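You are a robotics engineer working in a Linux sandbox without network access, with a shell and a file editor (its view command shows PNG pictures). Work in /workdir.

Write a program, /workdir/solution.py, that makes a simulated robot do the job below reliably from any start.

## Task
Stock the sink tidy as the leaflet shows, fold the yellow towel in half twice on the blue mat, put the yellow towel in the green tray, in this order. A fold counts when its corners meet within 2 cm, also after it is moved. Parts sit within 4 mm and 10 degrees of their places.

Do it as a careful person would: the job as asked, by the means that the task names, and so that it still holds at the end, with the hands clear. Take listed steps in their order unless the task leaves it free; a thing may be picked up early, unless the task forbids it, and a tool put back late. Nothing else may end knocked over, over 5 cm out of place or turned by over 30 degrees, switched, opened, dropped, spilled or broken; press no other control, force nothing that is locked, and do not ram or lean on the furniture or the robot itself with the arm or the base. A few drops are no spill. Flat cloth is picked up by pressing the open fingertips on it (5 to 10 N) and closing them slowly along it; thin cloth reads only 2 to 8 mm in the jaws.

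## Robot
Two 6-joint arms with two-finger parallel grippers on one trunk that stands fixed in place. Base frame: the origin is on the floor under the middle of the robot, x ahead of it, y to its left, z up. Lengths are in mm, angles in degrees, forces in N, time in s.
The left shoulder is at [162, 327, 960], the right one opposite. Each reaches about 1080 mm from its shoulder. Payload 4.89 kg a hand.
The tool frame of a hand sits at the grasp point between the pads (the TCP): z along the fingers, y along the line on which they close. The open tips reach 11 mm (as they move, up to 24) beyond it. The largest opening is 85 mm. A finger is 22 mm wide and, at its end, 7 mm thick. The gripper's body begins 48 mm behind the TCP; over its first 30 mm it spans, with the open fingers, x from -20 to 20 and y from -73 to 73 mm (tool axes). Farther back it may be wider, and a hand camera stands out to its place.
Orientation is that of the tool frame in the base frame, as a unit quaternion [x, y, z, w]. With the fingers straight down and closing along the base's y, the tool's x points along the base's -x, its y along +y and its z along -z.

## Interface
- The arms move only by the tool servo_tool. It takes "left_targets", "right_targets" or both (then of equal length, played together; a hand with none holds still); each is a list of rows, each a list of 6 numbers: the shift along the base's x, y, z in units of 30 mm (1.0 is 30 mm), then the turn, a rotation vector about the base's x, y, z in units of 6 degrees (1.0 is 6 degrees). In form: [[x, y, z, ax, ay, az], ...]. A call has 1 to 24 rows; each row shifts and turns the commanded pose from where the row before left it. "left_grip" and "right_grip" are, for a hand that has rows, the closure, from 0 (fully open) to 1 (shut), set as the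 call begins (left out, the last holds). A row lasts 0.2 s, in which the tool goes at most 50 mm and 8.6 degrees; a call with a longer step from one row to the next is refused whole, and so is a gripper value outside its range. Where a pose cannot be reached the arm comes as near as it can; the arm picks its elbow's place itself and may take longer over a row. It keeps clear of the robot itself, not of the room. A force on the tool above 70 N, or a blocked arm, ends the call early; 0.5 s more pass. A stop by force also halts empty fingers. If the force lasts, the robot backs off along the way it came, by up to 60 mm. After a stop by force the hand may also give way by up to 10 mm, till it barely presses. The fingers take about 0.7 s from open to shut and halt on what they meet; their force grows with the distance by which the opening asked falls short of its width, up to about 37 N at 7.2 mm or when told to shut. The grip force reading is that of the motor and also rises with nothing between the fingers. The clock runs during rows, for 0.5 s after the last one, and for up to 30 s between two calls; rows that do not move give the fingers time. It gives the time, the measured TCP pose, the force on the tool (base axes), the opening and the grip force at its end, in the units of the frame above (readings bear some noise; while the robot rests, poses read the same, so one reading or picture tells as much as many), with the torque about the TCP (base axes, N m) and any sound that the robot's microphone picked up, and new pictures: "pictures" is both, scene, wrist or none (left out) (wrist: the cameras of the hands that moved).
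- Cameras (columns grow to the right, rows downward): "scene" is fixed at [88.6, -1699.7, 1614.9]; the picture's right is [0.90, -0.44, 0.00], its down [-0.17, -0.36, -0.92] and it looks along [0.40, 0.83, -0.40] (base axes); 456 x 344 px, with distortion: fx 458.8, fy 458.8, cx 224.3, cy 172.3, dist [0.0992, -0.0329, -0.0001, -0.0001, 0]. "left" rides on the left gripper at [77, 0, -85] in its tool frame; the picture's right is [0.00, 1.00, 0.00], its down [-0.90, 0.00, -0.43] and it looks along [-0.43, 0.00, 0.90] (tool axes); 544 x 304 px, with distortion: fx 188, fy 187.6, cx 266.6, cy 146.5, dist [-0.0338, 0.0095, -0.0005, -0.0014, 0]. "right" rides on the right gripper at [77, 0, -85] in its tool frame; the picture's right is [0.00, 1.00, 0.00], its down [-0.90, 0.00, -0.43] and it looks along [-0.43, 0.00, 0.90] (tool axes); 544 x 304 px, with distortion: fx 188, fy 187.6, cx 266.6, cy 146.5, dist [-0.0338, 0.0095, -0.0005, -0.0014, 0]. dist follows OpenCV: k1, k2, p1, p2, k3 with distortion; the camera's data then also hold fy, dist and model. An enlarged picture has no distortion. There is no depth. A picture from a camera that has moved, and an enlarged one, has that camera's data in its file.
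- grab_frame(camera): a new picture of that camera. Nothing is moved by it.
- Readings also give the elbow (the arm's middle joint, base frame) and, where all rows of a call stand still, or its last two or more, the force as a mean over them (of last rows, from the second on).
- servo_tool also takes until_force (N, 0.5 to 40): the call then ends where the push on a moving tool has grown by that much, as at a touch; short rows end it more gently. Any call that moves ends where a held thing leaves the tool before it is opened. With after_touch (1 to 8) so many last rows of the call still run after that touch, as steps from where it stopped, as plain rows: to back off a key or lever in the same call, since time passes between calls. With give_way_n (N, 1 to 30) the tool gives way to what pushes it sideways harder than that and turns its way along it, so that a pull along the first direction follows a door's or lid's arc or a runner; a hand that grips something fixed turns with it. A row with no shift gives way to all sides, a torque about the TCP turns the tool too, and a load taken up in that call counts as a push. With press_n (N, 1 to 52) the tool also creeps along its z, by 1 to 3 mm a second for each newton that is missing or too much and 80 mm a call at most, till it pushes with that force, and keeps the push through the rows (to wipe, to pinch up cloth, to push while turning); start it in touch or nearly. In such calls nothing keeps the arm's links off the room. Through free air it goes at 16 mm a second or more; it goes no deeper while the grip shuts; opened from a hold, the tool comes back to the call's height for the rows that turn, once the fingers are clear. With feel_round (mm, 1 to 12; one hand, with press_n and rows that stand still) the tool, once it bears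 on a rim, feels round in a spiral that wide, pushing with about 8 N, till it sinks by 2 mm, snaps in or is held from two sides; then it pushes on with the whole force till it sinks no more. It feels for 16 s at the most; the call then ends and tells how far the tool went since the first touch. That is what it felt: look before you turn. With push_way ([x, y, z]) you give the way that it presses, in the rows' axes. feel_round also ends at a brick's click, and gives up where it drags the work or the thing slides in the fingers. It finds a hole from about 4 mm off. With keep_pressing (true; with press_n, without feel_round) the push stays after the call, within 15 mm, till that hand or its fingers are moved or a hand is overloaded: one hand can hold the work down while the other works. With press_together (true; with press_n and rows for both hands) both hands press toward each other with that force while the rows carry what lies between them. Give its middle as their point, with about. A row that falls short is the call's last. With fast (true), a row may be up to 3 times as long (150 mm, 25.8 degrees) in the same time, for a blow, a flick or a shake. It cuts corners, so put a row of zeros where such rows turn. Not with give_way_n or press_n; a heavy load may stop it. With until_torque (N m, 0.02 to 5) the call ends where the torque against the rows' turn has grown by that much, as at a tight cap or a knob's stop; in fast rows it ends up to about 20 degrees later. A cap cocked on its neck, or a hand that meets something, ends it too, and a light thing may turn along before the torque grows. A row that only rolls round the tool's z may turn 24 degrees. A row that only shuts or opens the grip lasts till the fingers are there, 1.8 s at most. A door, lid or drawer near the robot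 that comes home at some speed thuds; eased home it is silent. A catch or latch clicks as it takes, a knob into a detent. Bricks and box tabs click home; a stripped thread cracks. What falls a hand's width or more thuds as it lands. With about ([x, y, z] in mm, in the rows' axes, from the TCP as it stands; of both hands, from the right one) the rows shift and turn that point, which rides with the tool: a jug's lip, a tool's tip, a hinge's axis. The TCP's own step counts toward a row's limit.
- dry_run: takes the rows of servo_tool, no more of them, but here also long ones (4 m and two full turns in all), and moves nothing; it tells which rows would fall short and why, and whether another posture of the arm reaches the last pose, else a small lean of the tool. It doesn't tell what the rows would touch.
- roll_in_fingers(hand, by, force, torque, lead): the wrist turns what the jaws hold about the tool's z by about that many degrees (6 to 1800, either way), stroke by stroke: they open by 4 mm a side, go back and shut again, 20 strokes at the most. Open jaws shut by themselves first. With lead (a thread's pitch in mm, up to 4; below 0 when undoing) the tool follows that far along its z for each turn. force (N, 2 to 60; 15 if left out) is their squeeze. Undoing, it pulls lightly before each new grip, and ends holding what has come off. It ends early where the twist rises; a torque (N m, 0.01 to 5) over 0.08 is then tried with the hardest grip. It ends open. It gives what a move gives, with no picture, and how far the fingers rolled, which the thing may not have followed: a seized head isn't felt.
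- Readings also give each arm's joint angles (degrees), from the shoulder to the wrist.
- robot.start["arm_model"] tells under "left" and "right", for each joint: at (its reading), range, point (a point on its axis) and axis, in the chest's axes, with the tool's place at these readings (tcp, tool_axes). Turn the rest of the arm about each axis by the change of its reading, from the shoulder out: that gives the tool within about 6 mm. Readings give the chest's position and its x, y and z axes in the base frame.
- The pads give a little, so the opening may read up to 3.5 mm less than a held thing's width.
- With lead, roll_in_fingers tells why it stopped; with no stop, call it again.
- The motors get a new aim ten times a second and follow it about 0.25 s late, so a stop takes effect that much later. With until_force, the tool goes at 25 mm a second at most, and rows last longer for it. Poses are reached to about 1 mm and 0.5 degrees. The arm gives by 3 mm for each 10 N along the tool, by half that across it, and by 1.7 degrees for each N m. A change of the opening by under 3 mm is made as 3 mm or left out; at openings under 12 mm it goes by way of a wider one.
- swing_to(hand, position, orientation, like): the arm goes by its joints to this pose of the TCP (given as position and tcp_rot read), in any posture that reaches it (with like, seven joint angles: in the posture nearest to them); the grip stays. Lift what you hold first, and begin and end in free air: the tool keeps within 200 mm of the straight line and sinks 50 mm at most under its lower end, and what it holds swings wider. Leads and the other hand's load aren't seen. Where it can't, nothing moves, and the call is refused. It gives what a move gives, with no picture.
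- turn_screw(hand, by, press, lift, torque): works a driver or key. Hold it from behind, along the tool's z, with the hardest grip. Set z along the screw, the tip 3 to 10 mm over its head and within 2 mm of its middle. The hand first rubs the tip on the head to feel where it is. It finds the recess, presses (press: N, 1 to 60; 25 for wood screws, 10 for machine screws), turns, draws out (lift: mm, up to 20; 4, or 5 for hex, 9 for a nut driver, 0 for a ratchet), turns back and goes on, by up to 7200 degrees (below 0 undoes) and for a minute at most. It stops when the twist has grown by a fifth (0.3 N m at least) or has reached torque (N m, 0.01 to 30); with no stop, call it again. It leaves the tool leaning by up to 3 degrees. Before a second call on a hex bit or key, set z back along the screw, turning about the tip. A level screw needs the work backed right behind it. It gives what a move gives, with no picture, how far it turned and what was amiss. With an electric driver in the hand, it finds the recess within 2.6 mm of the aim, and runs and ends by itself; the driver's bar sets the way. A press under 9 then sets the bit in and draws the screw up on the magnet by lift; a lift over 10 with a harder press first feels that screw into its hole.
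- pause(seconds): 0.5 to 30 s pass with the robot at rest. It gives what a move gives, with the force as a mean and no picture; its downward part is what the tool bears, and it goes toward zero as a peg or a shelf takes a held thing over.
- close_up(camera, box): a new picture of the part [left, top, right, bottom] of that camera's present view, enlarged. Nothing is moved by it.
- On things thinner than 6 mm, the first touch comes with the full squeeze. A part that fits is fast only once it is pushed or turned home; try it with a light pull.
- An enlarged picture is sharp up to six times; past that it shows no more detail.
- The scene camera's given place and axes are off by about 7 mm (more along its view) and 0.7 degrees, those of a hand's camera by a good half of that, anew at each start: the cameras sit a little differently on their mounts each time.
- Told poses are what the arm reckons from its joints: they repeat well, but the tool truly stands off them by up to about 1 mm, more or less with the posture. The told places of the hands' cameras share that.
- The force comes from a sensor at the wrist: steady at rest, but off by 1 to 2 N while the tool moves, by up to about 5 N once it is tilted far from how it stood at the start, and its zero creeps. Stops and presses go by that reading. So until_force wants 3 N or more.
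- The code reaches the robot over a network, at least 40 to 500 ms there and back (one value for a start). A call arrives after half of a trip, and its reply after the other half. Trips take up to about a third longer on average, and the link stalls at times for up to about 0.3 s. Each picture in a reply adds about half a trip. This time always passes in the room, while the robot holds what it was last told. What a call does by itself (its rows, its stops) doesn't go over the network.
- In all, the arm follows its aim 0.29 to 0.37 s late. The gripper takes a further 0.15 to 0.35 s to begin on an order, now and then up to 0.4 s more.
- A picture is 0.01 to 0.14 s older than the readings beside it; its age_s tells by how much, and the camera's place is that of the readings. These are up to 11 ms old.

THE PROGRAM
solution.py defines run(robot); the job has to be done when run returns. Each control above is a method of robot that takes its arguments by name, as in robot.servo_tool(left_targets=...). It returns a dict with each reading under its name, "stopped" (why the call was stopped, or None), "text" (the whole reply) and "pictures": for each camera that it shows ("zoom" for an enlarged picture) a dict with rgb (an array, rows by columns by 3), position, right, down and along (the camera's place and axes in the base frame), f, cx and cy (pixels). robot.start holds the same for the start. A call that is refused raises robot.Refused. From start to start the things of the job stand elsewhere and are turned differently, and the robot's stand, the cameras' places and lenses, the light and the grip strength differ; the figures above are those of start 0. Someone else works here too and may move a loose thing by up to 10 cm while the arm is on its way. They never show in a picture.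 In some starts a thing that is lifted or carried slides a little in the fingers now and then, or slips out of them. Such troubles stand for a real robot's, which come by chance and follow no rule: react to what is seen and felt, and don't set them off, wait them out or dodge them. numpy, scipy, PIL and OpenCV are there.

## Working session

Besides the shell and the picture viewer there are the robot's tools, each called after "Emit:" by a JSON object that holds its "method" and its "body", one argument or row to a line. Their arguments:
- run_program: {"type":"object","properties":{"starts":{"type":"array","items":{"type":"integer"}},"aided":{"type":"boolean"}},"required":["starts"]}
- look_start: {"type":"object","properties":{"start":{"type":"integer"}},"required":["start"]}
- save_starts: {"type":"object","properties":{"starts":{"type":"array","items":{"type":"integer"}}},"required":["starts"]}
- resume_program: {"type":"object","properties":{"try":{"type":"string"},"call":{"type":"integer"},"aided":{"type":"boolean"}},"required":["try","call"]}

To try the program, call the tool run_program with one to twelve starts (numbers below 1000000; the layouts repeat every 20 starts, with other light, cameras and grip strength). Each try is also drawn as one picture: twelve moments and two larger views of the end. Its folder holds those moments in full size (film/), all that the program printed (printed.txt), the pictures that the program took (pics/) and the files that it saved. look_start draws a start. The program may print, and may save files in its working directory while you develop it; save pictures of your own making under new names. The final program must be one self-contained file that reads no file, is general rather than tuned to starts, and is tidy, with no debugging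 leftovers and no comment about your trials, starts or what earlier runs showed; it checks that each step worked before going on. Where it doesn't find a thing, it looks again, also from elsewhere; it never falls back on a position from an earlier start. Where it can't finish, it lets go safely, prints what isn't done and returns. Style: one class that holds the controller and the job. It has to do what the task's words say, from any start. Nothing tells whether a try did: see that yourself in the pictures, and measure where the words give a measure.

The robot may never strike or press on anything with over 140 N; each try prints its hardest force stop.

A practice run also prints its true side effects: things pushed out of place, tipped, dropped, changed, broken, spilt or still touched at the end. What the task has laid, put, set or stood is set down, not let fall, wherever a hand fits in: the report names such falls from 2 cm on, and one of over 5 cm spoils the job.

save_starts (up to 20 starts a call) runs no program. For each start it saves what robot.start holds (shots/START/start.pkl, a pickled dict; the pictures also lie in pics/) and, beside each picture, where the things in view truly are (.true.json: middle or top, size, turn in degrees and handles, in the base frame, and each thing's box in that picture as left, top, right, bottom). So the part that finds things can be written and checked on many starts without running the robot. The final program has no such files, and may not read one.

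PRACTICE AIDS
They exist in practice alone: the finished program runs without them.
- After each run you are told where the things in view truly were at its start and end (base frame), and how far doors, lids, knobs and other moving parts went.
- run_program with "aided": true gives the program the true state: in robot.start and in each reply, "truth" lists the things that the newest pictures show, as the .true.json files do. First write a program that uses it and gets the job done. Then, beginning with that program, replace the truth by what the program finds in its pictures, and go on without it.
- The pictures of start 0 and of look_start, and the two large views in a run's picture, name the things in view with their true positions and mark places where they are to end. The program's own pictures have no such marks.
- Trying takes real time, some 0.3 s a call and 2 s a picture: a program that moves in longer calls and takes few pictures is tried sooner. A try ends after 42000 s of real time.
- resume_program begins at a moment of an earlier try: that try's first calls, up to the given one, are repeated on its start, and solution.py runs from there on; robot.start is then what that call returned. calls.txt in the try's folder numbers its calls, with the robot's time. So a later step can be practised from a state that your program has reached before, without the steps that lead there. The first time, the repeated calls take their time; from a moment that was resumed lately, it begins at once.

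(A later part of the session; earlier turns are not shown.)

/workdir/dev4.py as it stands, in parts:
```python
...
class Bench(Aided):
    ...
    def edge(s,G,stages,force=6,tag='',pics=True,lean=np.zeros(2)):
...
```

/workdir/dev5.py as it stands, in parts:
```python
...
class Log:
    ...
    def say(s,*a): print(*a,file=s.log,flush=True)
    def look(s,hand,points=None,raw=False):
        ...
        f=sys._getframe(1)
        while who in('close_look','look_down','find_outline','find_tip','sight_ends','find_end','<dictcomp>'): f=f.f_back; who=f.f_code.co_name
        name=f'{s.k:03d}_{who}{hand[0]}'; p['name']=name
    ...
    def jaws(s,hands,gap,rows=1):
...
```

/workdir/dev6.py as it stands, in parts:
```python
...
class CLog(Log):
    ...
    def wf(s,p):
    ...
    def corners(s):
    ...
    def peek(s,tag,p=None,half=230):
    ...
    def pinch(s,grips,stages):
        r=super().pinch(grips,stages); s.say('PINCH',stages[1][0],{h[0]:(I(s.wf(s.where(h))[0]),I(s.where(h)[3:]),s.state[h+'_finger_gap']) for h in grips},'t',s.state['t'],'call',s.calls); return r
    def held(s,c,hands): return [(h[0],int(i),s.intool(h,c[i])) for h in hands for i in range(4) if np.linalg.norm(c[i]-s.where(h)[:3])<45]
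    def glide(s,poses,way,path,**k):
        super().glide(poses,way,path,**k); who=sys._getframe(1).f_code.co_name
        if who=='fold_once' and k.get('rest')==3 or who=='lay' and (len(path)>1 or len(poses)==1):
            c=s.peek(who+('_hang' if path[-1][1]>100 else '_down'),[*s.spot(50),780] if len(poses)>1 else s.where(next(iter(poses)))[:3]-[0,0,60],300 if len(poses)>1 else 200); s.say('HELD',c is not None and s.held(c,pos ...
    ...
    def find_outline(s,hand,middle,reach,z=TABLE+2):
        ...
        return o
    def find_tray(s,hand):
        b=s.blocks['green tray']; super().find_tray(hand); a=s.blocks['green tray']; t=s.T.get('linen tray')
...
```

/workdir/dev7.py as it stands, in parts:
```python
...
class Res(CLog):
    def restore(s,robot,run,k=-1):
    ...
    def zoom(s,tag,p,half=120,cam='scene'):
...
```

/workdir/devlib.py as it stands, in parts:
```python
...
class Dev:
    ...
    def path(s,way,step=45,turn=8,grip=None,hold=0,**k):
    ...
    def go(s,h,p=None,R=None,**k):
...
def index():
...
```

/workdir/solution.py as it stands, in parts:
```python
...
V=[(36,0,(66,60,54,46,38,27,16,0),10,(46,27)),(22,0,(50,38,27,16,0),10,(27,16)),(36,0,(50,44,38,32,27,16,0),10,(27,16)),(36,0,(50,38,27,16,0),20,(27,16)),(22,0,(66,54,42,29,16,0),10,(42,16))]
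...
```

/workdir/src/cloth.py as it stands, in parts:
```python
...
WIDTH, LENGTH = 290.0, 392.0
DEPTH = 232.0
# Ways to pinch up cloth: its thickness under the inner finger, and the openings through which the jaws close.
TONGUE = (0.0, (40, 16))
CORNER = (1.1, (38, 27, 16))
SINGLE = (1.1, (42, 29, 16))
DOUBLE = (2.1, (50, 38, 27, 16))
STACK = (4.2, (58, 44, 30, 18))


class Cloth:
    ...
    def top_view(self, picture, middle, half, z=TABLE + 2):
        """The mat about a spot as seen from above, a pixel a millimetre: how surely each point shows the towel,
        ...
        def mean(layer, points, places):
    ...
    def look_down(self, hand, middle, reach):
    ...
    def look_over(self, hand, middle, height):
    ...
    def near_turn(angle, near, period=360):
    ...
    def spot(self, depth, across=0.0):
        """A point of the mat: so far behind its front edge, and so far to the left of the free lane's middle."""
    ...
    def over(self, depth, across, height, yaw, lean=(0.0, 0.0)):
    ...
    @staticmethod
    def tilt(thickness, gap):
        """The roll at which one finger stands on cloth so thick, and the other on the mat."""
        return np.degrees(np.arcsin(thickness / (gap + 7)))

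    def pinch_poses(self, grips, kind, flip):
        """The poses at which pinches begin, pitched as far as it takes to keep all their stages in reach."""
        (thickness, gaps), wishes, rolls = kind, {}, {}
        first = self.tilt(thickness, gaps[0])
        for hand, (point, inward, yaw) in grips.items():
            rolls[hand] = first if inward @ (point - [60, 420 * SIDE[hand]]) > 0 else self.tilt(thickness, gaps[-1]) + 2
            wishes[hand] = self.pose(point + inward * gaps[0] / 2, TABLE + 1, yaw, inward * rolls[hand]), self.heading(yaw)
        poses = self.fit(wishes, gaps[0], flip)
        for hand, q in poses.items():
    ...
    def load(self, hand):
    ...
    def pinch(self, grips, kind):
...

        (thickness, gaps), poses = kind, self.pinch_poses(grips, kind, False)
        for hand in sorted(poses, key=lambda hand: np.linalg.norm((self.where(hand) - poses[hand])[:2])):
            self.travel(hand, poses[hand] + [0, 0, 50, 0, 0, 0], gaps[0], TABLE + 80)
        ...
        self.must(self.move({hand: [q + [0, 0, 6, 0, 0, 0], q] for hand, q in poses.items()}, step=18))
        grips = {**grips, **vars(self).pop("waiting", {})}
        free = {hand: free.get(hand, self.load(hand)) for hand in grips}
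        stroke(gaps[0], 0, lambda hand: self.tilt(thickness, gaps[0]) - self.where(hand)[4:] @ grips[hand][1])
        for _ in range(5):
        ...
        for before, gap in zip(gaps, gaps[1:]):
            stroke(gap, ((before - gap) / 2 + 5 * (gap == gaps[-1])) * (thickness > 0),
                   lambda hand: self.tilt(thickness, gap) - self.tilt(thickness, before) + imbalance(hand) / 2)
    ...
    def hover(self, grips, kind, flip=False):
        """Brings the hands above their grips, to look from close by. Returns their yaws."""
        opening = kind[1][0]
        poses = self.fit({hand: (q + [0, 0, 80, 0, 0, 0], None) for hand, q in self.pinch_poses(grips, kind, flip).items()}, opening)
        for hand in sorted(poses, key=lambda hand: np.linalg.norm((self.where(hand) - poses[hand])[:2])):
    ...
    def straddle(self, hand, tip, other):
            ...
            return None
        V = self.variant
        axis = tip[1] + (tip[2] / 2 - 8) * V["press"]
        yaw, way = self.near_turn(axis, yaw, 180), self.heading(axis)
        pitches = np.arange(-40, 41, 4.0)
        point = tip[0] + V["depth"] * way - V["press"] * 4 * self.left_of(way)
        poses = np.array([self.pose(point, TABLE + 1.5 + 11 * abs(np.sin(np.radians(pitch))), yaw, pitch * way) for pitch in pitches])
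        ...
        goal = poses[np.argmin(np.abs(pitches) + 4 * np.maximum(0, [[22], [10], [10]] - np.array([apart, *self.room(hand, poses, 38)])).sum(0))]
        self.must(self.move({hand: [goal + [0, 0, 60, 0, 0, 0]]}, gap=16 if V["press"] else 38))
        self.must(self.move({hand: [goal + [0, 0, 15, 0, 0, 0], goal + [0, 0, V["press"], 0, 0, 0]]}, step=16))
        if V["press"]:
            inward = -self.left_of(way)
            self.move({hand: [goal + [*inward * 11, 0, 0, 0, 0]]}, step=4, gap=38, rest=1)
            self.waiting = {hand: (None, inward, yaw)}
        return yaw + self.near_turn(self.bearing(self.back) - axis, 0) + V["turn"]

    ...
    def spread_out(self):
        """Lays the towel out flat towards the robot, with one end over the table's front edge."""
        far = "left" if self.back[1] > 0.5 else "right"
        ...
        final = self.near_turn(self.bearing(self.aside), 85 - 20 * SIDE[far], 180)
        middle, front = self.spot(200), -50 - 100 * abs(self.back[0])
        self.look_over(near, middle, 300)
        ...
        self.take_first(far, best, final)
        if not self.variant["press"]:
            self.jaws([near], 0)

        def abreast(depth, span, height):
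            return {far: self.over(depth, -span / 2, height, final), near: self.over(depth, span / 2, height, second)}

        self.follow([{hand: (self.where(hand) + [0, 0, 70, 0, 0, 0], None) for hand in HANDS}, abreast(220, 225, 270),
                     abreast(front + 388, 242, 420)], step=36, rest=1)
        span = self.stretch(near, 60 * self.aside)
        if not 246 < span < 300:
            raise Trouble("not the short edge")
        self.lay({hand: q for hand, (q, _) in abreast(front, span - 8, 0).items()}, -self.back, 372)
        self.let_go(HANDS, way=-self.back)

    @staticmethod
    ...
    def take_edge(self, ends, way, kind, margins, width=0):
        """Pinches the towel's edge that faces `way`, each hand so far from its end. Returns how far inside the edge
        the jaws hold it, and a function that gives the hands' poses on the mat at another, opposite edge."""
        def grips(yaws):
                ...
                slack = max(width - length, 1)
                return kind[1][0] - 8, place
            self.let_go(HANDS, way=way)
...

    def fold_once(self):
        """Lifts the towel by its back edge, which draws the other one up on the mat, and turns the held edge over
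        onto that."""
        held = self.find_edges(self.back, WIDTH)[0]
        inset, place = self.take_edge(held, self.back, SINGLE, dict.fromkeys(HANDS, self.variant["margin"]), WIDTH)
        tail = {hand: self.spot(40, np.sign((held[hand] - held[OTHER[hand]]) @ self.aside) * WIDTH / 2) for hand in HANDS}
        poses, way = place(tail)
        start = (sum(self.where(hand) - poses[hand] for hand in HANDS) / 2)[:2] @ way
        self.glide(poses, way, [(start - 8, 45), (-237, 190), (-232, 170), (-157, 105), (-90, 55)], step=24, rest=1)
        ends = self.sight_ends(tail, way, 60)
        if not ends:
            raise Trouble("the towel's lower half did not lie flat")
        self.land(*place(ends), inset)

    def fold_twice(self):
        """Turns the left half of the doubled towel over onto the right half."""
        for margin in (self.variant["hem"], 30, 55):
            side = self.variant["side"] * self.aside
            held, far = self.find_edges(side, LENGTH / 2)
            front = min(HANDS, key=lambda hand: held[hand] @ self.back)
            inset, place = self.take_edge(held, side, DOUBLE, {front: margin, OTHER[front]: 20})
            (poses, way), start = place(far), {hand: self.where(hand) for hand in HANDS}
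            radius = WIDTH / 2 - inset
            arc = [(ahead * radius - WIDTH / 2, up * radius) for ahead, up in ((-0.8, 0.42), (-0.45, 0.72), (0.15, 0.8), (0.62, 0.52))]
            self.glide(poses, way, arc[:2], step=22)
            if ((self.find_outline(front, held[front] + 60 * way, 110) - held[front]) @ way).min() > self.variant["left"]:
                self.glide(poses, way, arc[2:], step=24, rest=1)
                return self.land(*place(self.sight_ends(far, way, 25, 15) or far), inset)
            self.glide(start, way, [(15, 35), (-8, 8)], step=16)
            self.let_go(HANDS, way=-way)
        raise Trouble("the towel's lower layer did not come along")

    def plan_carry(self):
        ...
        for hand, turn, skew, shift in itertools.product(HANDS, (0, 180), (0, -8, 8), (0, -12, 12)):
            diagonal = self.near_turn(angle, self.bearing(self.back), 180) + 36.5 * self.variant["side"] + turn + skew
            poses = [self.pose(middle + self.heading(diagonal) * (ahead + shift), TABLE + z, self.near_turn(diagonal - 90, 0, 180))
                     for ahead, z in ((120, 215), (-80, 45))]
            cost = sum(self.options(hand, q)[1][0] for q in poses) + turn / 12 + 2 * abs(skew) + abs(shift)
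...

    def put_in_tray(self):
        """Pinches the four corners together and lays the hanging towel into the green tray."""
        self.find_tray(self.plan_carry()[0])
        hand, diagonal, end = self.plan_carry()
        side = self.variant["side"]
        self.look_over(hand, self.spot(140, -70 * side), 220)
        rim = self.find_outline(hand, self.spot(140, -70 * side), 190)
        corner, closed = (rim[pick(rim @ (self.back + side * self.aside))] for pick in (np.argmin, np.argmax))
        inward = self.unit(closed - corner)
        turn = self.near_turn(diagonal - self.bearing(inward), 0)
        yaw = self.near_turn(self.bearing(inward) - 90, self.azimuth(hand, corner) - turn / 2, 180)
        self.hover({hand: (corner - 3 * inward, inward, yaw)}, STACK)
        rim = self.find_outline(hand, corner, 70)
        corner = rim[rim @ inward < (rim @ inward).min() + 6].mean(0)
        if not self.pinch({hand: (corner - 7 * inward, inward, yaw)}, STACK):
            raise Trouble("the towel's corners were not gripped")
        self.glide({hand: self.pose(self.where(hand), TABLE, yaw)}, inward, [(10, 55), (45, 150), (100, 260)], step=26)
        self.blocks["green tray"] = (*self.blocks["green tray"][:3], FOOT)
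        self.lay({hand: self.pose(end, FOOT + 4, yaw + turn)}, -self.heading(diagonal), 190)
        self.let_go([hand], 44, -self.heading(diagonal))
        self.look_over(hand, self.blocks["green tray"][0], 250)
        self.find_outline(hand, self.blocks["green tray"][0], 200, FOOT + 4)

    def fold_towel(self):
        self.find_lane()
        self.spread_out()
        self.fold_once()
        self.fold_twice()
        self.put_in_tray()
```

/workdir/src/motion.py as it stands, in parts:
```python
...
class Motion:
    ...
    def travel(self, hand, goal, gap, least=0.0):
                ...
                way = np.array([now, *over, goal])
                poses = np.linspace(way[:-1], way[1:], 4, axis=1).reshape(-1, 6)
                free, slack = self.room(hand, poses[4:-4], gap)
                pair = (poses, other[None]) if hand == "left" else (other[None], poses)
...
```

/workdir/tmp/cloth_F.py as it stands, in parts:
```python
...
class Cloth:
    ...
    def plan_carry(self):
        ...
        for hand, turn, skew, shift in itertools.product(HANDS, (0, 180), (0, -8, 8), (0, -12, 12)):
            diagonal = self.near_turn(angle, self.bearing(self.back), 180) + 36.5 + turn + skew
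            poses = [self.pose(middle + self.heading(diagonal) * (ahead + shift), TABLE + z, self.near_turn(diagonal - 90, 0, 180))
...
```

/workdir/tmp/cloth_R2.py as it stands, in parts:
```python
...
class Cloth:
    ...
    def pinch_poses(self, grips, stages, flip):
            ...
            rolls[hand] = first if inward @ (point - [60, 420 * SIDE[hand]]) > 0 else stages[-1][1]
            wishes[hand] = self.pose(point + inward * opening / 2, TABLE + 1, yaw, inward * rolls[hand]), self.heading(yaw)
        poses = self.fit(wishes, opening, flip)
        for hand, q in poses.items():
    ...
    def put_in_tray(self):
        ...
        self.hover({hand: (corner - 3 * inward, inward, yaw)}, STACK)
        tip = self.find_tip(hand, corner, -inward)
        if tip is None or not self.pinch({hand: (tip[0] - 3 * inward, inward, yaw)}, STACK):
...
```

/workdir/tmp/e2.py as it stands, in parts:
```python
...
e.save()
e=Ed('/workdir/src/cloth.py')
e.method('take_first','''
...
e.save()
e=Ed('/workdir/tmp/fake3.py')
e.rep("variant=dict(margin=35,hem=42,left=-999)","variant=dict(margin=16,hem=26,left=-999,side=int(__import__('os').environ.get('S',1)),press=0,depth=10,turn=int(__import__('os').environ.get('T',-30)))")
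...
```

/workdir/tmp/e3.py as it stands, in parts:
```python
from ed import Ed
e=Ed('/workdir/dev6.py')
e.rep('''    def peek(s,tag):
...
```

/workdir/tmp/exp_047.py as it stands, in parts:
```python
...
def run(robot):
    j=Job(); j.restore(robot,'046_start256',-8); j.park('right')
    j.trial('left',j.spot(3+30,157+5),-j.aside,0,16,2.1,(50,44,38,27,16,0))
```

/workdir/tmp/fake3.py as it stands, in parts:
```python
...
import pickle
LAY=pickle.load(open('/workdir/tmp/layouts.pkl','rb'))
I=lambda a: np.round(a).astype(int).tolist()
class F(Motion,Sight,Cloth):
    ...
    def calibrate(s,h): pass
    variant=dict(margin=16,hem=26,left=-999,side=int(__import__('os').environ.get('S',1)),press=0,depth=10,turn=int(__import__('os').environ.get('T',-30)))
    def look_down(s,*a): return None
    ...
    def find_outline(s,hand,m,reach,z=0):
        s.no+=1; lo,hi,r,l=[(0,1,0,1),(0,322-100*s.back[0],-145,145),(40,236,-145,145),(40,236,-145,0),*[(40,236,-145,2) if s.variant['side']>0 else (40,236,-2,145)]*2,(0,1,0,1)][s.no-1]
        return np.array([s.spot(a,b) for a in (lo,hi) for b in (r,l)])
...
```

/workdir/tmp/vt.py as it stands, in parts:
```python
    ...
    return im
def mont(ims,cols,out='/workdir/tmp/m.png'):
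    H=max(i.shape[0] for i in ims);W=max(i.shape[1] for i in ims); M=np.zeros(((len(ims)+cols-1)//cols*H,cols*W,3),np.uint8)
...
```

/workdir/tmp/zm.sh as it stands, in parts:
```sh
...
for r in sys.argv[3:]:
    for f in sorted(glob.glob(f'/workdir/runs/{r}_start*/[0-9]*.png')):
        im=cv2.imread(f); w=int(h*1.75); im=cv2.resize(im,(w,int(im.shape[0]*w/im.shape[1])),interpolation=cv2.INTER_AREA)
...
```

```bash
cd /workdir; cp src/cloth.py tmp/cloth_M1.py; cat > /tmp/e1.py <<'P'
import sys; sys.path.insert(0,'/workdir/tmp')
from ed import Ed
e=Ed('/workdir/src/cloth.py')
e.rep('''DEPTH = 232.0
# Ways to pinch up cloth: its thickness under the inner finger, and the openings through which the jaws close.
TONGUE = (0.0, (40, 16))
CORNER = (1.1, (38, 27, 16))
SINGLE = (1.1, (42, 29, 16))
DOUBLE = (2.1, (50, 38, 27, 16))
STACK = (4.2, (58, 44, 30, 18))
''','''DEPTH = 232.0
LAYER = 1.06
''')
e.rep('''        (thickness, gaps), wishes, rolls = kind, {}, {}
        first = self.tilt(thickness, gaps[0])
''','''        (layers, opening), wishes, rolls = kind, {}, {}
        first = self.tilt(layers, opening)
''').rep("else self.tilt(thickness, gaps[-1]) + 2","else self.tilt(layers, 16) + 2").rep("inward * gaps[0] / 2","inward * opening / 2").rep("self.fit(wishes, gaps[0], flip)","self.fit(wishes, opening, flip)")
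e.rep('''    def tilt(thickness, gap):
        """The roll at which one finger stands on cloth so thick, and the other on the mat."""
        return np.degrees(np.arcsin(thickness / (gap + 7)))''','''    def tilt(layers, gap):
        """The roll at which one finger stands on so many layers of cloth, and the other on the mat."""
        return np.degrees(np.arcsin(layers * LAYER / (gap + 7)))''')
e.rep('''        (thickness, gaps), poses = kind, self.pinch_poses(grips, kind, False)
''','''        (layers, opening), poses = kind, self.pinch_poses(grips, kind, False)
        gaps = np.linspace(opening, 16, round((opening - 4) / 12))
''').rep('''        grips = {**grips, **vars(self).pop("waiting", {})}
        free = {hand: free.get(hand, self.load(hand)) for hand in grips}
''','').rep("((before - gap) / 2 + 5 * (gap == gaps[-1])) * (thickness > 0)","(before - gap) / 2 + 5 * (gap == gaps[-1])")
e.s=e.s.replace("self.tilt(thickness,","self.tilt(layers,").replace("CORNER","(1, 38)")
e.rep("        opening = kind[1][0]\n","        opening = kind[1]\n")
e.rep('''        V = self.variant
        axis = tip[1] + (tip[2] / 2 - 8) * V["press"]
        yaw, way = self.near_turn(axis, yaw, 180), self.heading(axis)
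''','''        yaw, way = self.near_turn(tip[1], yaw, 180), self.heading(tip[1])
''').rep('''tip[0] + V["depth"] * way - V["press"] * 4 * self.left_of(way)''','tip[0] + 8 * way')
e.rep('''gap=16 if V["press"] else 38))
        self.must(self.move({hand: [goal + [0, 0, 15, 0, 0, 0], goal + [0, 0, V["press"], 0, 0, 0]]}, step=16))
        if V["press"]:
            inward = -self.left_of(way)
            self.move({hand: [goal + [*inward * 11, 0, 0, 0, 0]]}, step=4, gap=38, rest=1)
            self.waiting = {hand: (None, inward, yaw)}
        return yaw + self.near_turn(self.bearing(self.back) - axis, 0) + V["turn"]''','''gap=38))
        self.must(self.move({hand: [goal + [0, 0, 15, 0, 0, 0], goal]}, step=16))
        return yaw + self.near_turn(self.bearing(self.back) - tip[1], 0) + self.variant["turn"]''')
e.rep('''        if not self.variant["press"]:
            self.jaws([near], 0)
''','''        self.jaws([near], 0)
''').rep("middle, front = self.spot(200), -50 - 100 * abs(self.back[0])","middle, depth = self.spot(200), 250 + 25 * abs(self.back[0])")
e.rep("abreast(front + 388, 242, 420)","abreast(depth, 242, 420)").rep('''        self.lay({hand: q for hand, (q, _) in abreast(front, span - 8, 0).items()}, -self.back, 372)
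''','''        poses = {hand: q for hand, (q, _) in abreast(depth, span - 8, 0).items()}
        self.glide(poses, -self.back, [(0, 417)], step=30, rest=1)
        self.glide(poses, -self.back, [(0, 397), (3, 380), (74, 348), (depth - 45, 240), (depth - 45, 150), (depth - 65, 24)], step=36)
''').rep('"""Lays the towel out flat towards the robot, with one end over the table\'s front edge."""','"""Hangs the towel from two corners and lays it down towards the robot, so that its other end lies flat."""')
e.rep('''Returns how far inside the edge
        the jaws hold it, and a function that gives the hands' poses on the mat at another, opposite edge."""''','''Returns the ends as last seen,
        and a function that gives the hands' poses on the mat at another, opposite edge."""''')
e.rep("return kind[1][0] - 8, place","return ends, place")
e.method('land','''
    def release(self, poses, way, inset, height=13):
        """Lets go of an edge that is held so far inside, and strokes its curl out along `way` to these poses."""
        self.jaws(poses, 28)
        self.must(self.follow([{hand: (q + [*way * ahead, up, 0, 0, 0], None) for hand, q in poses.items()}
                               for ahead, up in ((-4, height), (6, 50), (6, 90))], step=15))

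    def land(self, poses, way, inset):
        """Brings the held edge down on the one that faces `way`, and lets go."""
        self.glide(poses, way, [(-inset - 8, 27), (-inset, 13)], step=16, rest=1)
        self.release(poses, way, inset)

    def lies_at(self, hand, spot):
        """Whether a hand's camera shows the towel on the mat at a spot."""
        towel, bare, _ = self.top_view(self.look_down(hand, spot, 50), spot, 50)[42:59, 42:59].mean((0, 1))
        return towel > bare
''')
e.method('fold_once','''
    def fold_once(self):
        """Hangs the towel from its back edge, draws it up over the table's front edge till its tail lies on the
        mat, and turns the held edge over onto that."""
        held, opening = self.find_edges(self.back, WIDTH)[0], 42
        place = self.take_edge(held, self.back, (1, opening), dict.fromkeys(HANDS, self.variant["margin"]), WIDTH)[1]
        tail = {hand: self.spot(30, np.sign((held[hand] - held[OTHER[hand]]) @ self.aside) * WIDTH / 2) for hand in HANDS}
        poses, way = place(tail)
        start = (sum(self.where(hand) - poses[hand] for hand in HANDS) / 2)[:2] @ way
        self.glide(poses, way, [(start + 5, 50)], step=24)
        for _ in range(3):
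            self.glide(poses, way, [(-50, 260), (50, 375), (100, 380)], step=36, rest=3)
            self.glide(poses, way, [(100, 290), (40, 270), (-100, 235), (-262, 190)], step=30)
            self.glide(poses, way, [(-257, 170), (-175, 105), (-100, 55)], step=24, rest=1)
            ends = self.sight_ends(tail, way, 60, 22)
            if ends and abs(self.facing(ends, way)[1] - WIDTH) < 22:
                return self.land(*place(ends), opening - 8)
        raise Trouble("the towel's lower half did not lie flat")
''')
e.method('fold_twice','''
    def fold_twice(self):
        """Turns the left half of the doubled towel over onto the right half."""
        for opening in (self.variant["double"], 71, 60):
            held, far = self.find_edges(self.aside, LENGTH / 2)
            front, inset = min(HANDS, key=lambda hand: held[hand] @ self.back), opening - 8
            held, place = self.take_edge(held, self.aside, (2, opening), {front: self.variant["hem"], OTHER[front]: 20})
            (poses, way), start = place(far), {hand: self.where(hand) for hand in HANDS}
            self.glide(start, way, [(3, 8), (8, 30)], step=16, rest=1)
            if not self.lies_at(front, held[front] + 13 * (way + self.back)):
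                radius = WIDTH / 2 - inset
                arc = ((-0.45, 0.72), (0.15, 0.8), (0.62, 0.55))
                self.glide(poses, way, [(ahead * radius - WIDTH / 2, up * radius) for ahead, up in arc], step=22, rest=1)
                return self.land(*place(self.sight_ends(far, way, 25, 15) or far), inset)
            self.glide(start, way, [(3, 12), (0, 4)], step=16)
            self.release({hand: self.pose(q[:2] - inset * way, TABLE, q[3], q[4:]) for hand, q in start.items()}, -way, inset, 10)
        raise Trouble("the towel's lower layer did not come along")
''')
e.rep('36.5 * self.variant["side"]','36.5')
e.method('put_in_tray','''
    def put_in_tray(self):
        """Pinches the four corners together and lays the hanging towel into the green tray."""
        self.find_tray(self.plan_carry()[0])
        hand, diagonal, end = self.plan_carry()
        for opening in (self.variant["stack"], 82, 66):
            self.look_over(hand, self.spot(125, -70), 220)
            rim = self.find_outline(hand, self.spot(125, -70), 190)
            corner, closed = (rim[pick(rim @ (self.back + self.aside))] for pick in (np.argmin, np.argmax))
            inward = self.unit(closed - corner)
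            turn = self.near_turn(diagonal - self.bearing(inward), 0)
            yaw = self.near_turn(self.bearing(inward) - 90, self.azimuth(hand, corner) - turn / 2, 180)
            self.hover({hand: (corner - 3 * inward, inward, yaw)}, (4, opening))
            rim = self.find_outline(hand, corner, 70)
            corner = rim[rim @ inward < (rim @ inward).min() + 6].mean(0)
            if self.pinch({hand: (corner - 7 * inward, inward, yaw)}, (4, opening)):
                start = {hand: self.pose(self.where(hand), TABLE, yaw)}
                self.glide(start, inward, [(2, 14), (6, 36)], step=16, rest=1)
                if not self.lies_at(hand, corner + 20 * inward):
                    break
                self.glide(start, inward, [(2, 16), (0, 9)], step=16)
            self.release({hand: self.pose(corner, TABLE, yaw)}, -inward, opening - 10)
        else:
            raise Trouble("the towel's corners were not gripped together")
        self.glide(start, inward, [(35, 130), (80, 250)], step=26)
        self.blocks["green tray"] = (*self.blocks["green tray"][:3], FOOT)
        self.lay({hand: self.pose(end, FOOT + 4, yaw + turn)}, -self.heading(diagonal), 245 - opening)
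        self.release({hand: self.pose(end - 30 * self.heading(diagonal), FOOT, yaw + turn)}, -self.heading(diagonal), opening - 10, 18)
        self.look_over(hand, self.blocks["green tray"][0], 250)
        self.find_outline(hand, self.blocks["green tray"][0], 200, FOOT + 4)
''')
e.rep("for ahead, z in ((120, 215), (-80, 45))]","for ahead, z in ((120, 215), (-55, 45))]")
e.rep("def release(self, poses, way, inset, height=13):","def release(self, poses, way, height=13):").rep("Lets go of an edge that is held so far inside, and strokes its curl out along `way` to these poses.","Lets go of a held edge, and strokes its curl out along `way` as far as these poses.").rep("self.release(poses, way, inset)","self.release(poses, way)").rep("-way, inset, 10)","-way, 10)").rep("-inward, opening - 10)","-inward)").rep(", opening - 10, 18)",", 18)")
e.save()
e=Ed('/workdir/dev6.py')
e.rep("s.say('PINCH',stages[1][0],","s.say('PINCH',stages,").rep("""if who=='fold_once' and k.get('rest')==3 or who=='lay' and (len(path)>1 or len(poses)==1):""","""if who=='fold_once' and k.get('rest')==3 or who=='lay':""")
e.rep("    def find_tray(s,hand):","""    def lies_at(s,hand,spot):
        r=super().lies_at(hand,spot); c=s.corners(); s.say('LIES',r,{h[0]:s.state[h+'_finger_gap'] for h in HANDS},c is not None and I(s.wf(c)),'t',s.state['t'],'call',s.calls); return r
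    def find_tray(s,hand):""")
e.save()
e=Ed('/workdir/dev5.py'); e.rep("'find_end','<dictcomp>'","'find_end','lies_at','<dictcomp>'").save()
e=Ed('/workdir/tmp/fake3.py')
e.rep("variant=dict(margin=16,hem=26,left=-999,side=int(__import__('os').environ.get('S',1)),press=0,depth=10,turn=int(__import__('os').environ.get('T',-30)))","variant=dict(margin=18,hem=30,double=65,stack=74,turn=int(__import__('os').environ.get('T',-45)))\n    def lies_at(s,*a): return False")
e.rep("(0,322-100*s.back[0],-145,145),(40,236,-145,145),(40,236,-145,0),*[(40,236,-145,2) if s.variant['side']>0 else (40,236,-2,145)]*2,(0,1,0,1)]","(0,215+25*s.back[0],-145,145),(25,221,-145,145),*[(25,221,-145,2)]*2,(0,1,0,1)]").save()
P
python3 /tmp/e1.py && python3 tmp/fake3.py $(seq 0 19) 2>&1 | cut -c1-230
```

```text
3 lane [665, -90] free 33 t 173 ('right', 152.5)
     take_first/hover/travel {'l': [657, 87, 823, 70, 4, 7]} [[-1, 202]] 34 [('l', 3, 0)]
     spread_out/follow {'l': [786, 20, 1160, 0, 11, -6], 'r': [544, 20, 1160, 45, 0, 0]} [[9, 21], [57, 104]] -11 []
     look_over/park/travel {'l': [430, 470, 1090, 0, 0, 0]} [[-7, 36]] 59 [('l', 3, 0)]
6 lane [670, -90] free 33 t 172 ('right', 123.5)
     take_first/hover/travel {'l': [657, 87, 823, 70, 4, 7]} [[-1, 202]] 34 [('l', 3, 0)]
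     spread_out/follow {'l': [791, 20, 1160, 0, 11, -6], 'r': [549, 20, 1160, 45, 0, 0]} [[9, 17], [57, 101]] -11 []
     look_over/park/travel {'l': [430, 470, 1090, 0, 0, 0]} [[-7, 32]] 59 [('l', 3, 0)]
15 lane [760, -4] free 7 t 183 ('right', 192.5)
     land/release/follow {'l': [682, -155, 830, 0, 24, 0], 'r': [827, -155, 830, 0, 4, -1]} [[61, 147], [-7, 107]] 27 [('r', 'green tray', 4)]
18 lane [660, -90] free 31 t 173 ('right', 113.5)
     take_first/hover/travel {'l': [657, 87, 823, 70, 4, 7]} [[-1, 202]] 34 [('l', 3, 0)]
     spread_out/follow {'l': [781, 20, 1160, 0, 10, -6], 'r': [539, 20, 1160, 45, 0, 0]} [[9, 24], [57, 106]] -11 []
     look_over/park/travel {'l': [430, 470, 1090, 0, 0, 0]} [[-7, 41]] 59 [('l', 3, 0)]
```

```bash
cd /workdir; cat > /tmp/e2.py <<'P'
import sys; sys.path.insert(0,'/workdir/tmp')
from ed import Ed
e=Ed('/workdir/src/cloth.py')
e.rep("held, far = self.find_edges(self.aside, LENGTH / 2)","side = self.variant[\"side\"] * self.aside\n            held, far = self.find_edges(side, LENGTH / 2)").rep("self.take_edge(held, self.aside, (2","self.take_edge(held, side, (2")
e.rep("+ 36.5 +",'+ 36.5 * self.variant["side"] +').rep("self.spot(125, -70)",'self.spot(125, -70 * side)',2).rep("(self.back + self.aside))] for pick","(self.back + side * self.aside))] for pick").rep("        hand, diagonal, end = self.plan_carry()\n","        hand, diagonal, end = self.plan_carry()\n        side = self.variant[\"side\"]\n")
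e.rep('''        def abreast(depth, span, height):
            return {far: self.over(depth, -span / 2, height, final), near: self.over(depth, span / 2, height, second)}

        self.follow([{hand: (self.where(hand) + [0, 0, 70, 0, 0, 0], None) for hand in HANDS}, abreast(220, 225, 270),
                     abreast(depth, 242, 420)], step=36, rest=1)
''','''        def abreast(depth, span, height):
            return {far: self.over(depth, -span / 2, height, final), near: self.over(depth, span / 2, height, second)}

        lifted = {hand: self.where(hand) + [0, 0, 70, 0, 0, 0] for hand in HANDS}
        turning = {hand: (q + abreast(220, 225, 270)[hand][0]) / 2 for hand, q in lifted.items()}
        apart = turning[far][:2] - turning[near][:2]
        for hand, sign in ((far, 1), (near, -1)):
            turning[hand][:2] += sign * (200 * self.unit(apart) - apart) / 2
        self.follow([*({hand: (q, None) for hand, q in poses.items()} for poses in (lifted, turning)), abreast(220, 225, 270),
                     abreast(depth, 242, 420)], step=36, rest=1)
''')
e.save()
e=Ed('/workdir/src/motion.py'); e.rep("np.linspace(way[:-1], way[1:], 4, axis=1)","np.linspace(way[:-1], way[1:], 6, axis=1)").rep("poses[4:-4]","poses[6:-6]").save()
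e=Ed('/workdir/tmp/fake3.py')
e.rep("variant=dict(margin=18,","variant=dict(side=int(__import__('os').environ.get('S',1)),margin=18,").rep("*[(25,221,-145,2)]*2","*[(25,221,-145,2) if s.variant['side']>0 else (25,221,-2,145)]*2").save()
P
python3 /tmp/e2.py && S=1 python3 tmp/fake3.py 3 6 18 15 2>&1 | cut -c1-230; echo; S=-1 python3 tmp/fake3.py $(seq 0 19) 2>&1 | cut -c1-230
rm -f tmp/idx/*; cat > solution.py <<'P'
import sys; sys.path.insert(0,'/workdir')
from dev7 import *
class Job(Res,Motion,Sight,Tidy,Cloth): pass
def run(robot):
    j=Job(); j.restore(robot,'046_start256',-8); j.variant=dict(side=(-1,1)[index()],hem=30,double=65,stack=74)
    try:
        j.fold_twice(); j.zoom('q',[*j.spot(60,-110*j.variant['side']),745],110); j.put_in_tray(); j.zoom('end',[*j.blocks['green tray'][0],750],170)
    except Exception as e:
        j.say('FAIL',traceback.format_exc()[-900:]); print('FAIL',repr(e)[:90]); j.peek('fail')
P
```

```text
3 lane [665, -90] free 33 t 174 ('right', 152.5)
     take_first/hover/travel {'l': [657, 87, 823, 70, 4, 7]} [[-1, 202]] 34 [('l', 3, 0)]
     look_over/park/travel {'l': [430, 470, 1090, 0, 0, 0]} [[-2, 29]] 59 [('l', 3, 0)]
6 lane [670, -90] free 33 t 173 ('right', 123.5)
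     take_first/hover/travel {'l': [657, 87, 823, 70, 4, 7]} [[-1, 202]] 34 [('l', 3, 0)]
     look_over/park/travel {'l': [430, 470, 1090, 0, 0, 0]} [[-2, 25]] 59 [('l', 3, 0)]
18 lane [660, -90] free 31 t 174 ('right', 113.5)
     take_first/hover/travel {'l': [657, 87, 823, 70, 4, 7]} [[-1, 202]] 34 [('l', 3, 0)]
     look_over/park/travel {'l': [430, 470, 1090, 0, 0, 0]} [[-2, 34]] 59 [('l', 3, 0)]
15 lane [760, -4] free 7 t 183 ('right', 192.5)
     land/release/follow {'l': [682, -155, 830, 0, 24, 0], 'r': [827, -155, 830, 0, 4, -1]} [[61, 147], [-7, 107]] 27 [('r', 'green tray', 4)]

3 lane [665, -90] free 33 t 178 ('right', 259.5)
     take_first/hover/travel {'l': [657, 87, 823, 70, 4, 7]} [[-1, 202]] 34 [('l', 3, 0)]
     take_edge/hover/travel {'l': [782, -29, 821, -90, -2, 0]} [[1, 44]] 58 [('l', 3, 0)]
6 lane [670, -90] free 33 t 179 ('right', 230.5)
     take_first/hover/travel {'l': [657, 87, 823, 70, 4, 7]} [[-1, 202]] 34 [('l', 3, 0)]
18 lane [660, -90] free 31 t 178 ('right', 220.5)
     take_first/hover/travel {'l': [657, 87, 823, 70, 4, 7]} [[-1, 202]] 34 [('l', 3, 0)]
     take_edge/hover/travel {'l': [778, -29, 821, -90, -2, 0]} [[1, 48]] 58 [('l', 3, 0)]
     lay/glide/follow {'r': [1051, 26, 760, 131, 51, 23]} [[-1, 6]] 423 [('r', 'green tray', 0)]
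     put_in_tray/release/follow {'r': [1057, 40, 834, 131, 54, 25]} [[-1, 6]] 422 [('r', 'green tray', 0)]
```

Emit:
{"method": "resume_program", "body": {
  "try": "046_start256",
  "call": 66,
  "aided": true
}}

```text
start 256: the program ran to its end; ended at 191 s after 57 calls; force stops 0; side effects: kit towel is still touched; picture: runs/054_start256/film.png
truly, at the start (base frame, mm): white sink tidy middle [842.0, 25.0, 762.0], turned -79.0 degrees; small dish soap bottle middle [950.0, 138.0, 808.0], turned -79.0 degrees; wooden palm brush middle [873.0, 124.0, 775.0], turned 101.0 degrees; black sink stopper middle [801.0, 110.0, 760.0], turned 101.0 degrees; blue scouring block middle [740.0, 99.0, 765.0], turned -79.0 degrees; pink soap bar middle [686.0, 89.0, 764.0], turned -79.0 degrees; yellow towel middle [837.0, -277.0, 760.0], its own corners [[784.0, -205.0, 743.0], [948.0, -194.0, 742.0], [913.0, -283.0, 767.0], [742.0, -361.0, 741.0]], 25% lying open; linen tray top [815.0, -530.0, 744.0], turned -87.0 degrees
truly, at the end (base frame, mm): white sink tidy middle [842.0, 25.0, 762.0], turned -79.0 degrees; small dish soap bottle middle [950.0, 138.0, 808.0], turned -79.0 degrees; wooden palm brush middle [873.0, 124.0, 775.0], turned 101.0 degrees; black sink stopper middle [801.0, 110.0, 760.0], turned 101.0 degrees; blue scouring block middle [740.0, 99.0, 765.0], turned -79.0 degrees; pink soap bar middle [686.0, 89.0, 764.0], turned -79.0 degrees; yellow towel middle [924.0, -606.0, 906.0], its own corners [[914.0, -617.0, 961.0], [927.0, -596.0, 1024.0], [930.0, -591.0, 973.0], [919.0, -607.0, 965.0]], 12% lying open; blue mat top [860.0, -265.0, 740.0], turned -90.0 degrees; linen tray top [815.0, -530.0, 744.0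], turned -87.0 degrees; green tray middle [815.0, -530.0, 754.0], turned -87.0 degrees; pizza box leaflet middle [1219.0, -470.0, 873.0], turned -90.0 degrees; white stem middle [840.0, -870.0, 773.0], turned 90.0 degrees; new seal middle [760.0, -870.0, 754.0], turned 90.0 degrees; spigot leaflet middle [1079.0, -950.0, 873.0], turned -90.0 degrees
truly, parts that move: brown pizza box left lid wing turns from 90 (shut) to 0 (open) degrees: 0 at the start, 0 to 0 on the way, 0 at the end; brown pizza box lid turns from 90 (shut) to 0 (open) degrees: 0 at the start, 0 to 0 on the way, 0 at the end
q [[-5, 147, 0], [13, 156, 17], [10, 167, 1], [-4, 153, 0]] 147.0 30
FAIL KeyError('scene')
```

Emit:
{"method": "resume_program", "body": {
  "try": "046_start256",
  "call": 66,
  "aided": true
}}

```text
start 256: the program ran to its end; ended at 189 s after 60 calls; force stops 0; side effects: kit towel is still touched; picture: runs/055_start256/film.png
truly, at the start (base frame, mm): white sink tidy middle [842.0, 25.0, 762.0], turned -79.0 degrees; small dish soap bottle middle [950.0, 138.0, 808.0], turned -79.0 degrees; wooden palm brush middle [873.0, 124.0, 775.0], turned 101.0 degrees; black sink stopper middle [801.0, 110.0, 760.0], turned 101.0 degrees; blue scouring block middle [740.0, 99.0, 765.0], turned -79.0 degrees; pink soap bar middle [686.0, 89.0, 764.0], turned -79.0 degrees; yellow towel middle [837.0, -277.0, 760.0], its own corners [[784.0, -205.0, 743.0], [948.0, -194.0, 742.0], [913.0, -283.0, 767.0], [742.0, -361.0, 741.0]], 25% lying open; linen tray top [815.0, -530.0, 744.0], turned -87.0 degrees
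truly, at the end (base frame, mm): white sink tidy middle [842.0, 25.0, 762.0], turned -79.0 degrees; small dish soap bottle middle [950.0, 138.0, 808.0], turned -79.0 degrees; wooden palm brush middle [873.0, 124.0, 775.0], turned 101.0 degrees; black sink stopper middle [801.0, 110.0, 760.0], turned 101.0 degrees; blue scouring block middle [740.0, 99.0, 765.0], turned -79.0 degrees; pink soap bar middle [686.0, 89.0, 764.0], turned -79.0 degrees; yellow towel middle [913.0, -439.0, 878.0], its own corners [[847.0, -348.0, 747.0], [919.0, -451.0, 972.0], [903.0, -434.0, 987.0], [904.0, -428.0, 1006.0]], 11% lying open; blue mat top [860.0, -265.0, 740.0], turned -90.0 degrees; linen tray top [815.0, -530.0, 744.0], turned -87.0 degrees; green tray middle [815.0, -530.0, 754.0], turned -87.0 degrees; pizza box leaflet middle [1219.0, -470.0, 873.0], turned -90.0 degrees
truly, parts that move: brown pizza box left lid wing turns from 90 (shut) to 0 (open) degrees: 0 at the start, 0 to 0 on the way, 0 at the end; brown pizza box lid turns from 90 (shut) to 0 (open) degrees: 0 at the start, 0 to 0 on the way, 0 at the end; brown pizza box lid flap turns from 90 (shut) to 0 (open) degrees: 0 at the start, 0 to 0 on the way, 0 at the end
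q [[42, -17, 21], [8, -165, 2], [2, -156, 5], [9, -107, 5]] 146.5 31
FAIL KeyError('scene')
```

```bash
cd /workdir; for r in 054 055; do bash tmp/cs.sh $r 'PINCH|LIES|SHEET|ZOOM|PEEK|FAIL|   !|END' 200; done; ls runs/054_start256
```

```text
== 256
SHEET find_edges [[2,152,0],[9,-143,3],[2,-135,7],[5,158,0]] 0.53 d12,d03 11 7 spread 301 t 107.2 call 4
END take_edge l ([4,-144],5) [(1,[5,1,3]),(2,[-2,9,7])]
END take_edge r ([210,-140],2) []
PINCH (2,65) {'l': ([49,-89,8],[-1,41,7],10.8),'r': ([189,-85,1],[1,0,7],18.0)} t 135.5 call 20
LIES False {'l': 9.4,'r': 18.0} [[5,148,0],[16,-82,28],[8,-90,34],[8,154,0]] t 137.0 call 22
END fold_twice l ([2,154],4) [(0,[3,-6,0]),(3,[6,0,0])]
END fold_twice r ([214,158],3) []
ZOOM q [[-5,147,0],[13,156,17],[10,167,1],[-4,153,0]] 0.27 t 147.0 call 30
SHEET put_in_tray [[-5,147,0],[13,156,17],[10,167,1],[-4,153,0]] 0.27 d12,d03 20 6 spread 26 t 158.7 call 36
SHEET put_in_tray [[-5,147,0],[13,156,17],[10,167,1],[-4,153,0]] 0.27 d12,d03 20 6 spread 26 t 163.7 call 38
PINCH (4,74) {'r': ([65,129,2],[66,11,-5],5.0)} t 182.5 call 50
LIES False {'l': 28.1,'r': 5.0} [[62,112,32],[76,133,94],[74,139,42],[66,122,35]] t 184.2 call 52
FAIL ay({hand: self.pose(end,FOOT + 4,yaw + turn)},-self.heading(diagonal),245 - opening)
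PEEK fail [[291,-392,220],[304,-371,283],[306,-366,232],[296,-382,224]] 0.12
== 256
SHEET find_edges [[2,152,0],[9,-143,3],[2,-135,7],[5,158,0]] 0.53 d12,d03 11 7 spread 301 t 107.2 call 4
END take_edge l ([2,157],3) [(0,[0,-6,0]),(3,[3,0,0])]
END take_edge r ([210,158],1) []
PINCH (2,65) {'l': ([33,100,1],[0,0,-7],13.3),'r': ([181,101,4],[0,-16,-6],5.8)} t 135.1 call 21
LIES False {'l': 13.3,'r': 5.0} [[11,115,25],[11,-142,4],[4,-134,8],[8,97,33]] t 136.6 call 23
END fold_twice l ([7,-142],7) [(1,[4,0,4]),(2,[-3,8,8])]
END fold_twice r ([202,-139],19) []
ZOOM q [[42,-17,21],[8,-165,2],[2,-156,5],[9,-107,5]] 0.26 t 146.5 call 31
SHEET put_in_tray [[42,-17,21],[8,-165,2],[2,-156,5],[9,-107,5]] 0.26 d12,d03 11 97 spread 153 t 159.0 call 37
SHEET put_in_tray [[42,-17,21],[8,-165,2],[2,-156,5],[9,-107,5]] 0.26 d12,d03 11 97 spread 153 t 161.0 call 39
PINCH (4,74) {'r': ([61,-126,2],[-60,10,6],12.2)} t 182.1 call 53
LIES False {'l': 28.1,'r': 5.0} [[35,-22,24],[67,-126,43],[54,-106,57],[56,-101,77]] t 183.8 call 55
FAIL ay({hand: self.pose(end,FOOT + 4,yaw + turn)},-self.heading(diagonal),245 - opening)
PEEK fail [[225,-122,6],[296,-227,231],[280,-209,246],[282,-203,265]] 0.11
001_find_edgesr.pkl
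002_take_edgel.pkl
003_take_edger.pkl
004_fold_twicel.pkl
005_fold_twicel.pkl
006_fold_twicer.pkl
007_q.png
008_find_trayr.pkl
009_put_in_trayr.pkl
010_put_in_trayr.pkl
011_put_in_trayr.pkl
012_fail.png
calls.txt
film
film.png
log.txt
pics
printed.txt
solution.py
```

```bash
cd /workdir; cat > tmp/pk.py <<'P'
# pk.py cols height glob... : montage of pkl/png pictures (wrist pictures turned upright)
import sys,cv2,glob,pickle,numpy as np
cols,h=int(sys.argv[1]),int(sys.argv[2]); T=[]; w=int(h*1.5)
for g in sys.argv[3:]:
    for f in sorted(glob.glob('/workdir/runs/'+g)):
        im=cv2.imread(f) if f.endswith('png') else pickle.load(open(f,'rb'))['pic']['rgb'][::-1,::-1,::-1]
        k=min(w/im.shape[1],h/im.shape[0]); im=cv2.resize(im,(int(im.shape[1]*k),int(im.shape[0]*k)),interpolation=cv2.INTER_AREA)
        im=np.pad(im,((0,h-im.shape[0]),(0,w-im.shape[1]),(0,0))).copy(); p=f.split('/')
        cv2.putText(im,p[3].replace('_start','/')+' '+p[-1][:-4],(3,12),0,.42,(255,255,255),1); T.append(im)
T+=[0*T[0]]*(-len(T)%cols); cv2.imwrite('/workdir/tmp/m.png',np.vstack([np.hstack(T[i:i+cols]) for i in range(0,len(T),cols)]))
P
python3 tmp/pk.py 4 230 '054*/00[47]*' '054*/01[01]*' '055*/00[47]*' '055*/01[01]*'; grep -h " press" runs/054_start256/log.txt | cut -c1-120
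```

```text
   press 122.0 [[3.2, 1.7, 65.5, 6.8, 0.8], [-6.0, 1.7, 67.0, 11.8, -0.2]]
   press 123.3 [[2.8, 1.8, 65.9, 9.3, -0.2], [-6.0, 1.7, 66.2, 9.9, -0.2]]
   press 125.4 [[5.1, 2.0, 53.6, 12.3, -0.1], [-3.1, 1.5, 54.0, 10.8, -0.1]]
   press 127.5 [[6.7, 2.0, 40.7, 13.5, -0.1], [-1.1, 2.1, 41.8, 12.2, -0.6]]
   press 129.6 [[7.8, 2.8, 28.1, 15.1, 0.3], [0.5, 2.9, 26.6, 8.7, 0.8]]
   press 132.3 [[8.1, 4.5, 15.1, 14.0, -0.5], [1.0, 4.7, 19.4, 9.4, -0.6]]
   press 134.2 [[8.6, 5.9, 10.8, 14.9, -0.4], [1.5, 6.4, 18.4, 11.2, -1.2]]
   press 169.7 [[-7.5, 3.2, 75.2, 7.2, -0.4]]
   press 170.9 [[-8.0, 3.3, 75.6, 9.4, -0.3]]
   press 172.4 [[-5.1, 3.7, 64.4, 11.7, 0.1]]
   press 173.9 [[-2.3, 4.5, 51.8, 11.9, -0.1]]
   press 175.3 [[0.4, 4.7, 39.6, 10.3, -0.2]]
   press 177.4 [[1.8, 6.4, 28.4, 10.9, -0.5]]
   press 179.3 [[2.2, 9.8, 16.9, 8.7, -0.4]]
   press 181.2 [[2.2, 12.5, 5.8, 8.4, 0.4]]
```

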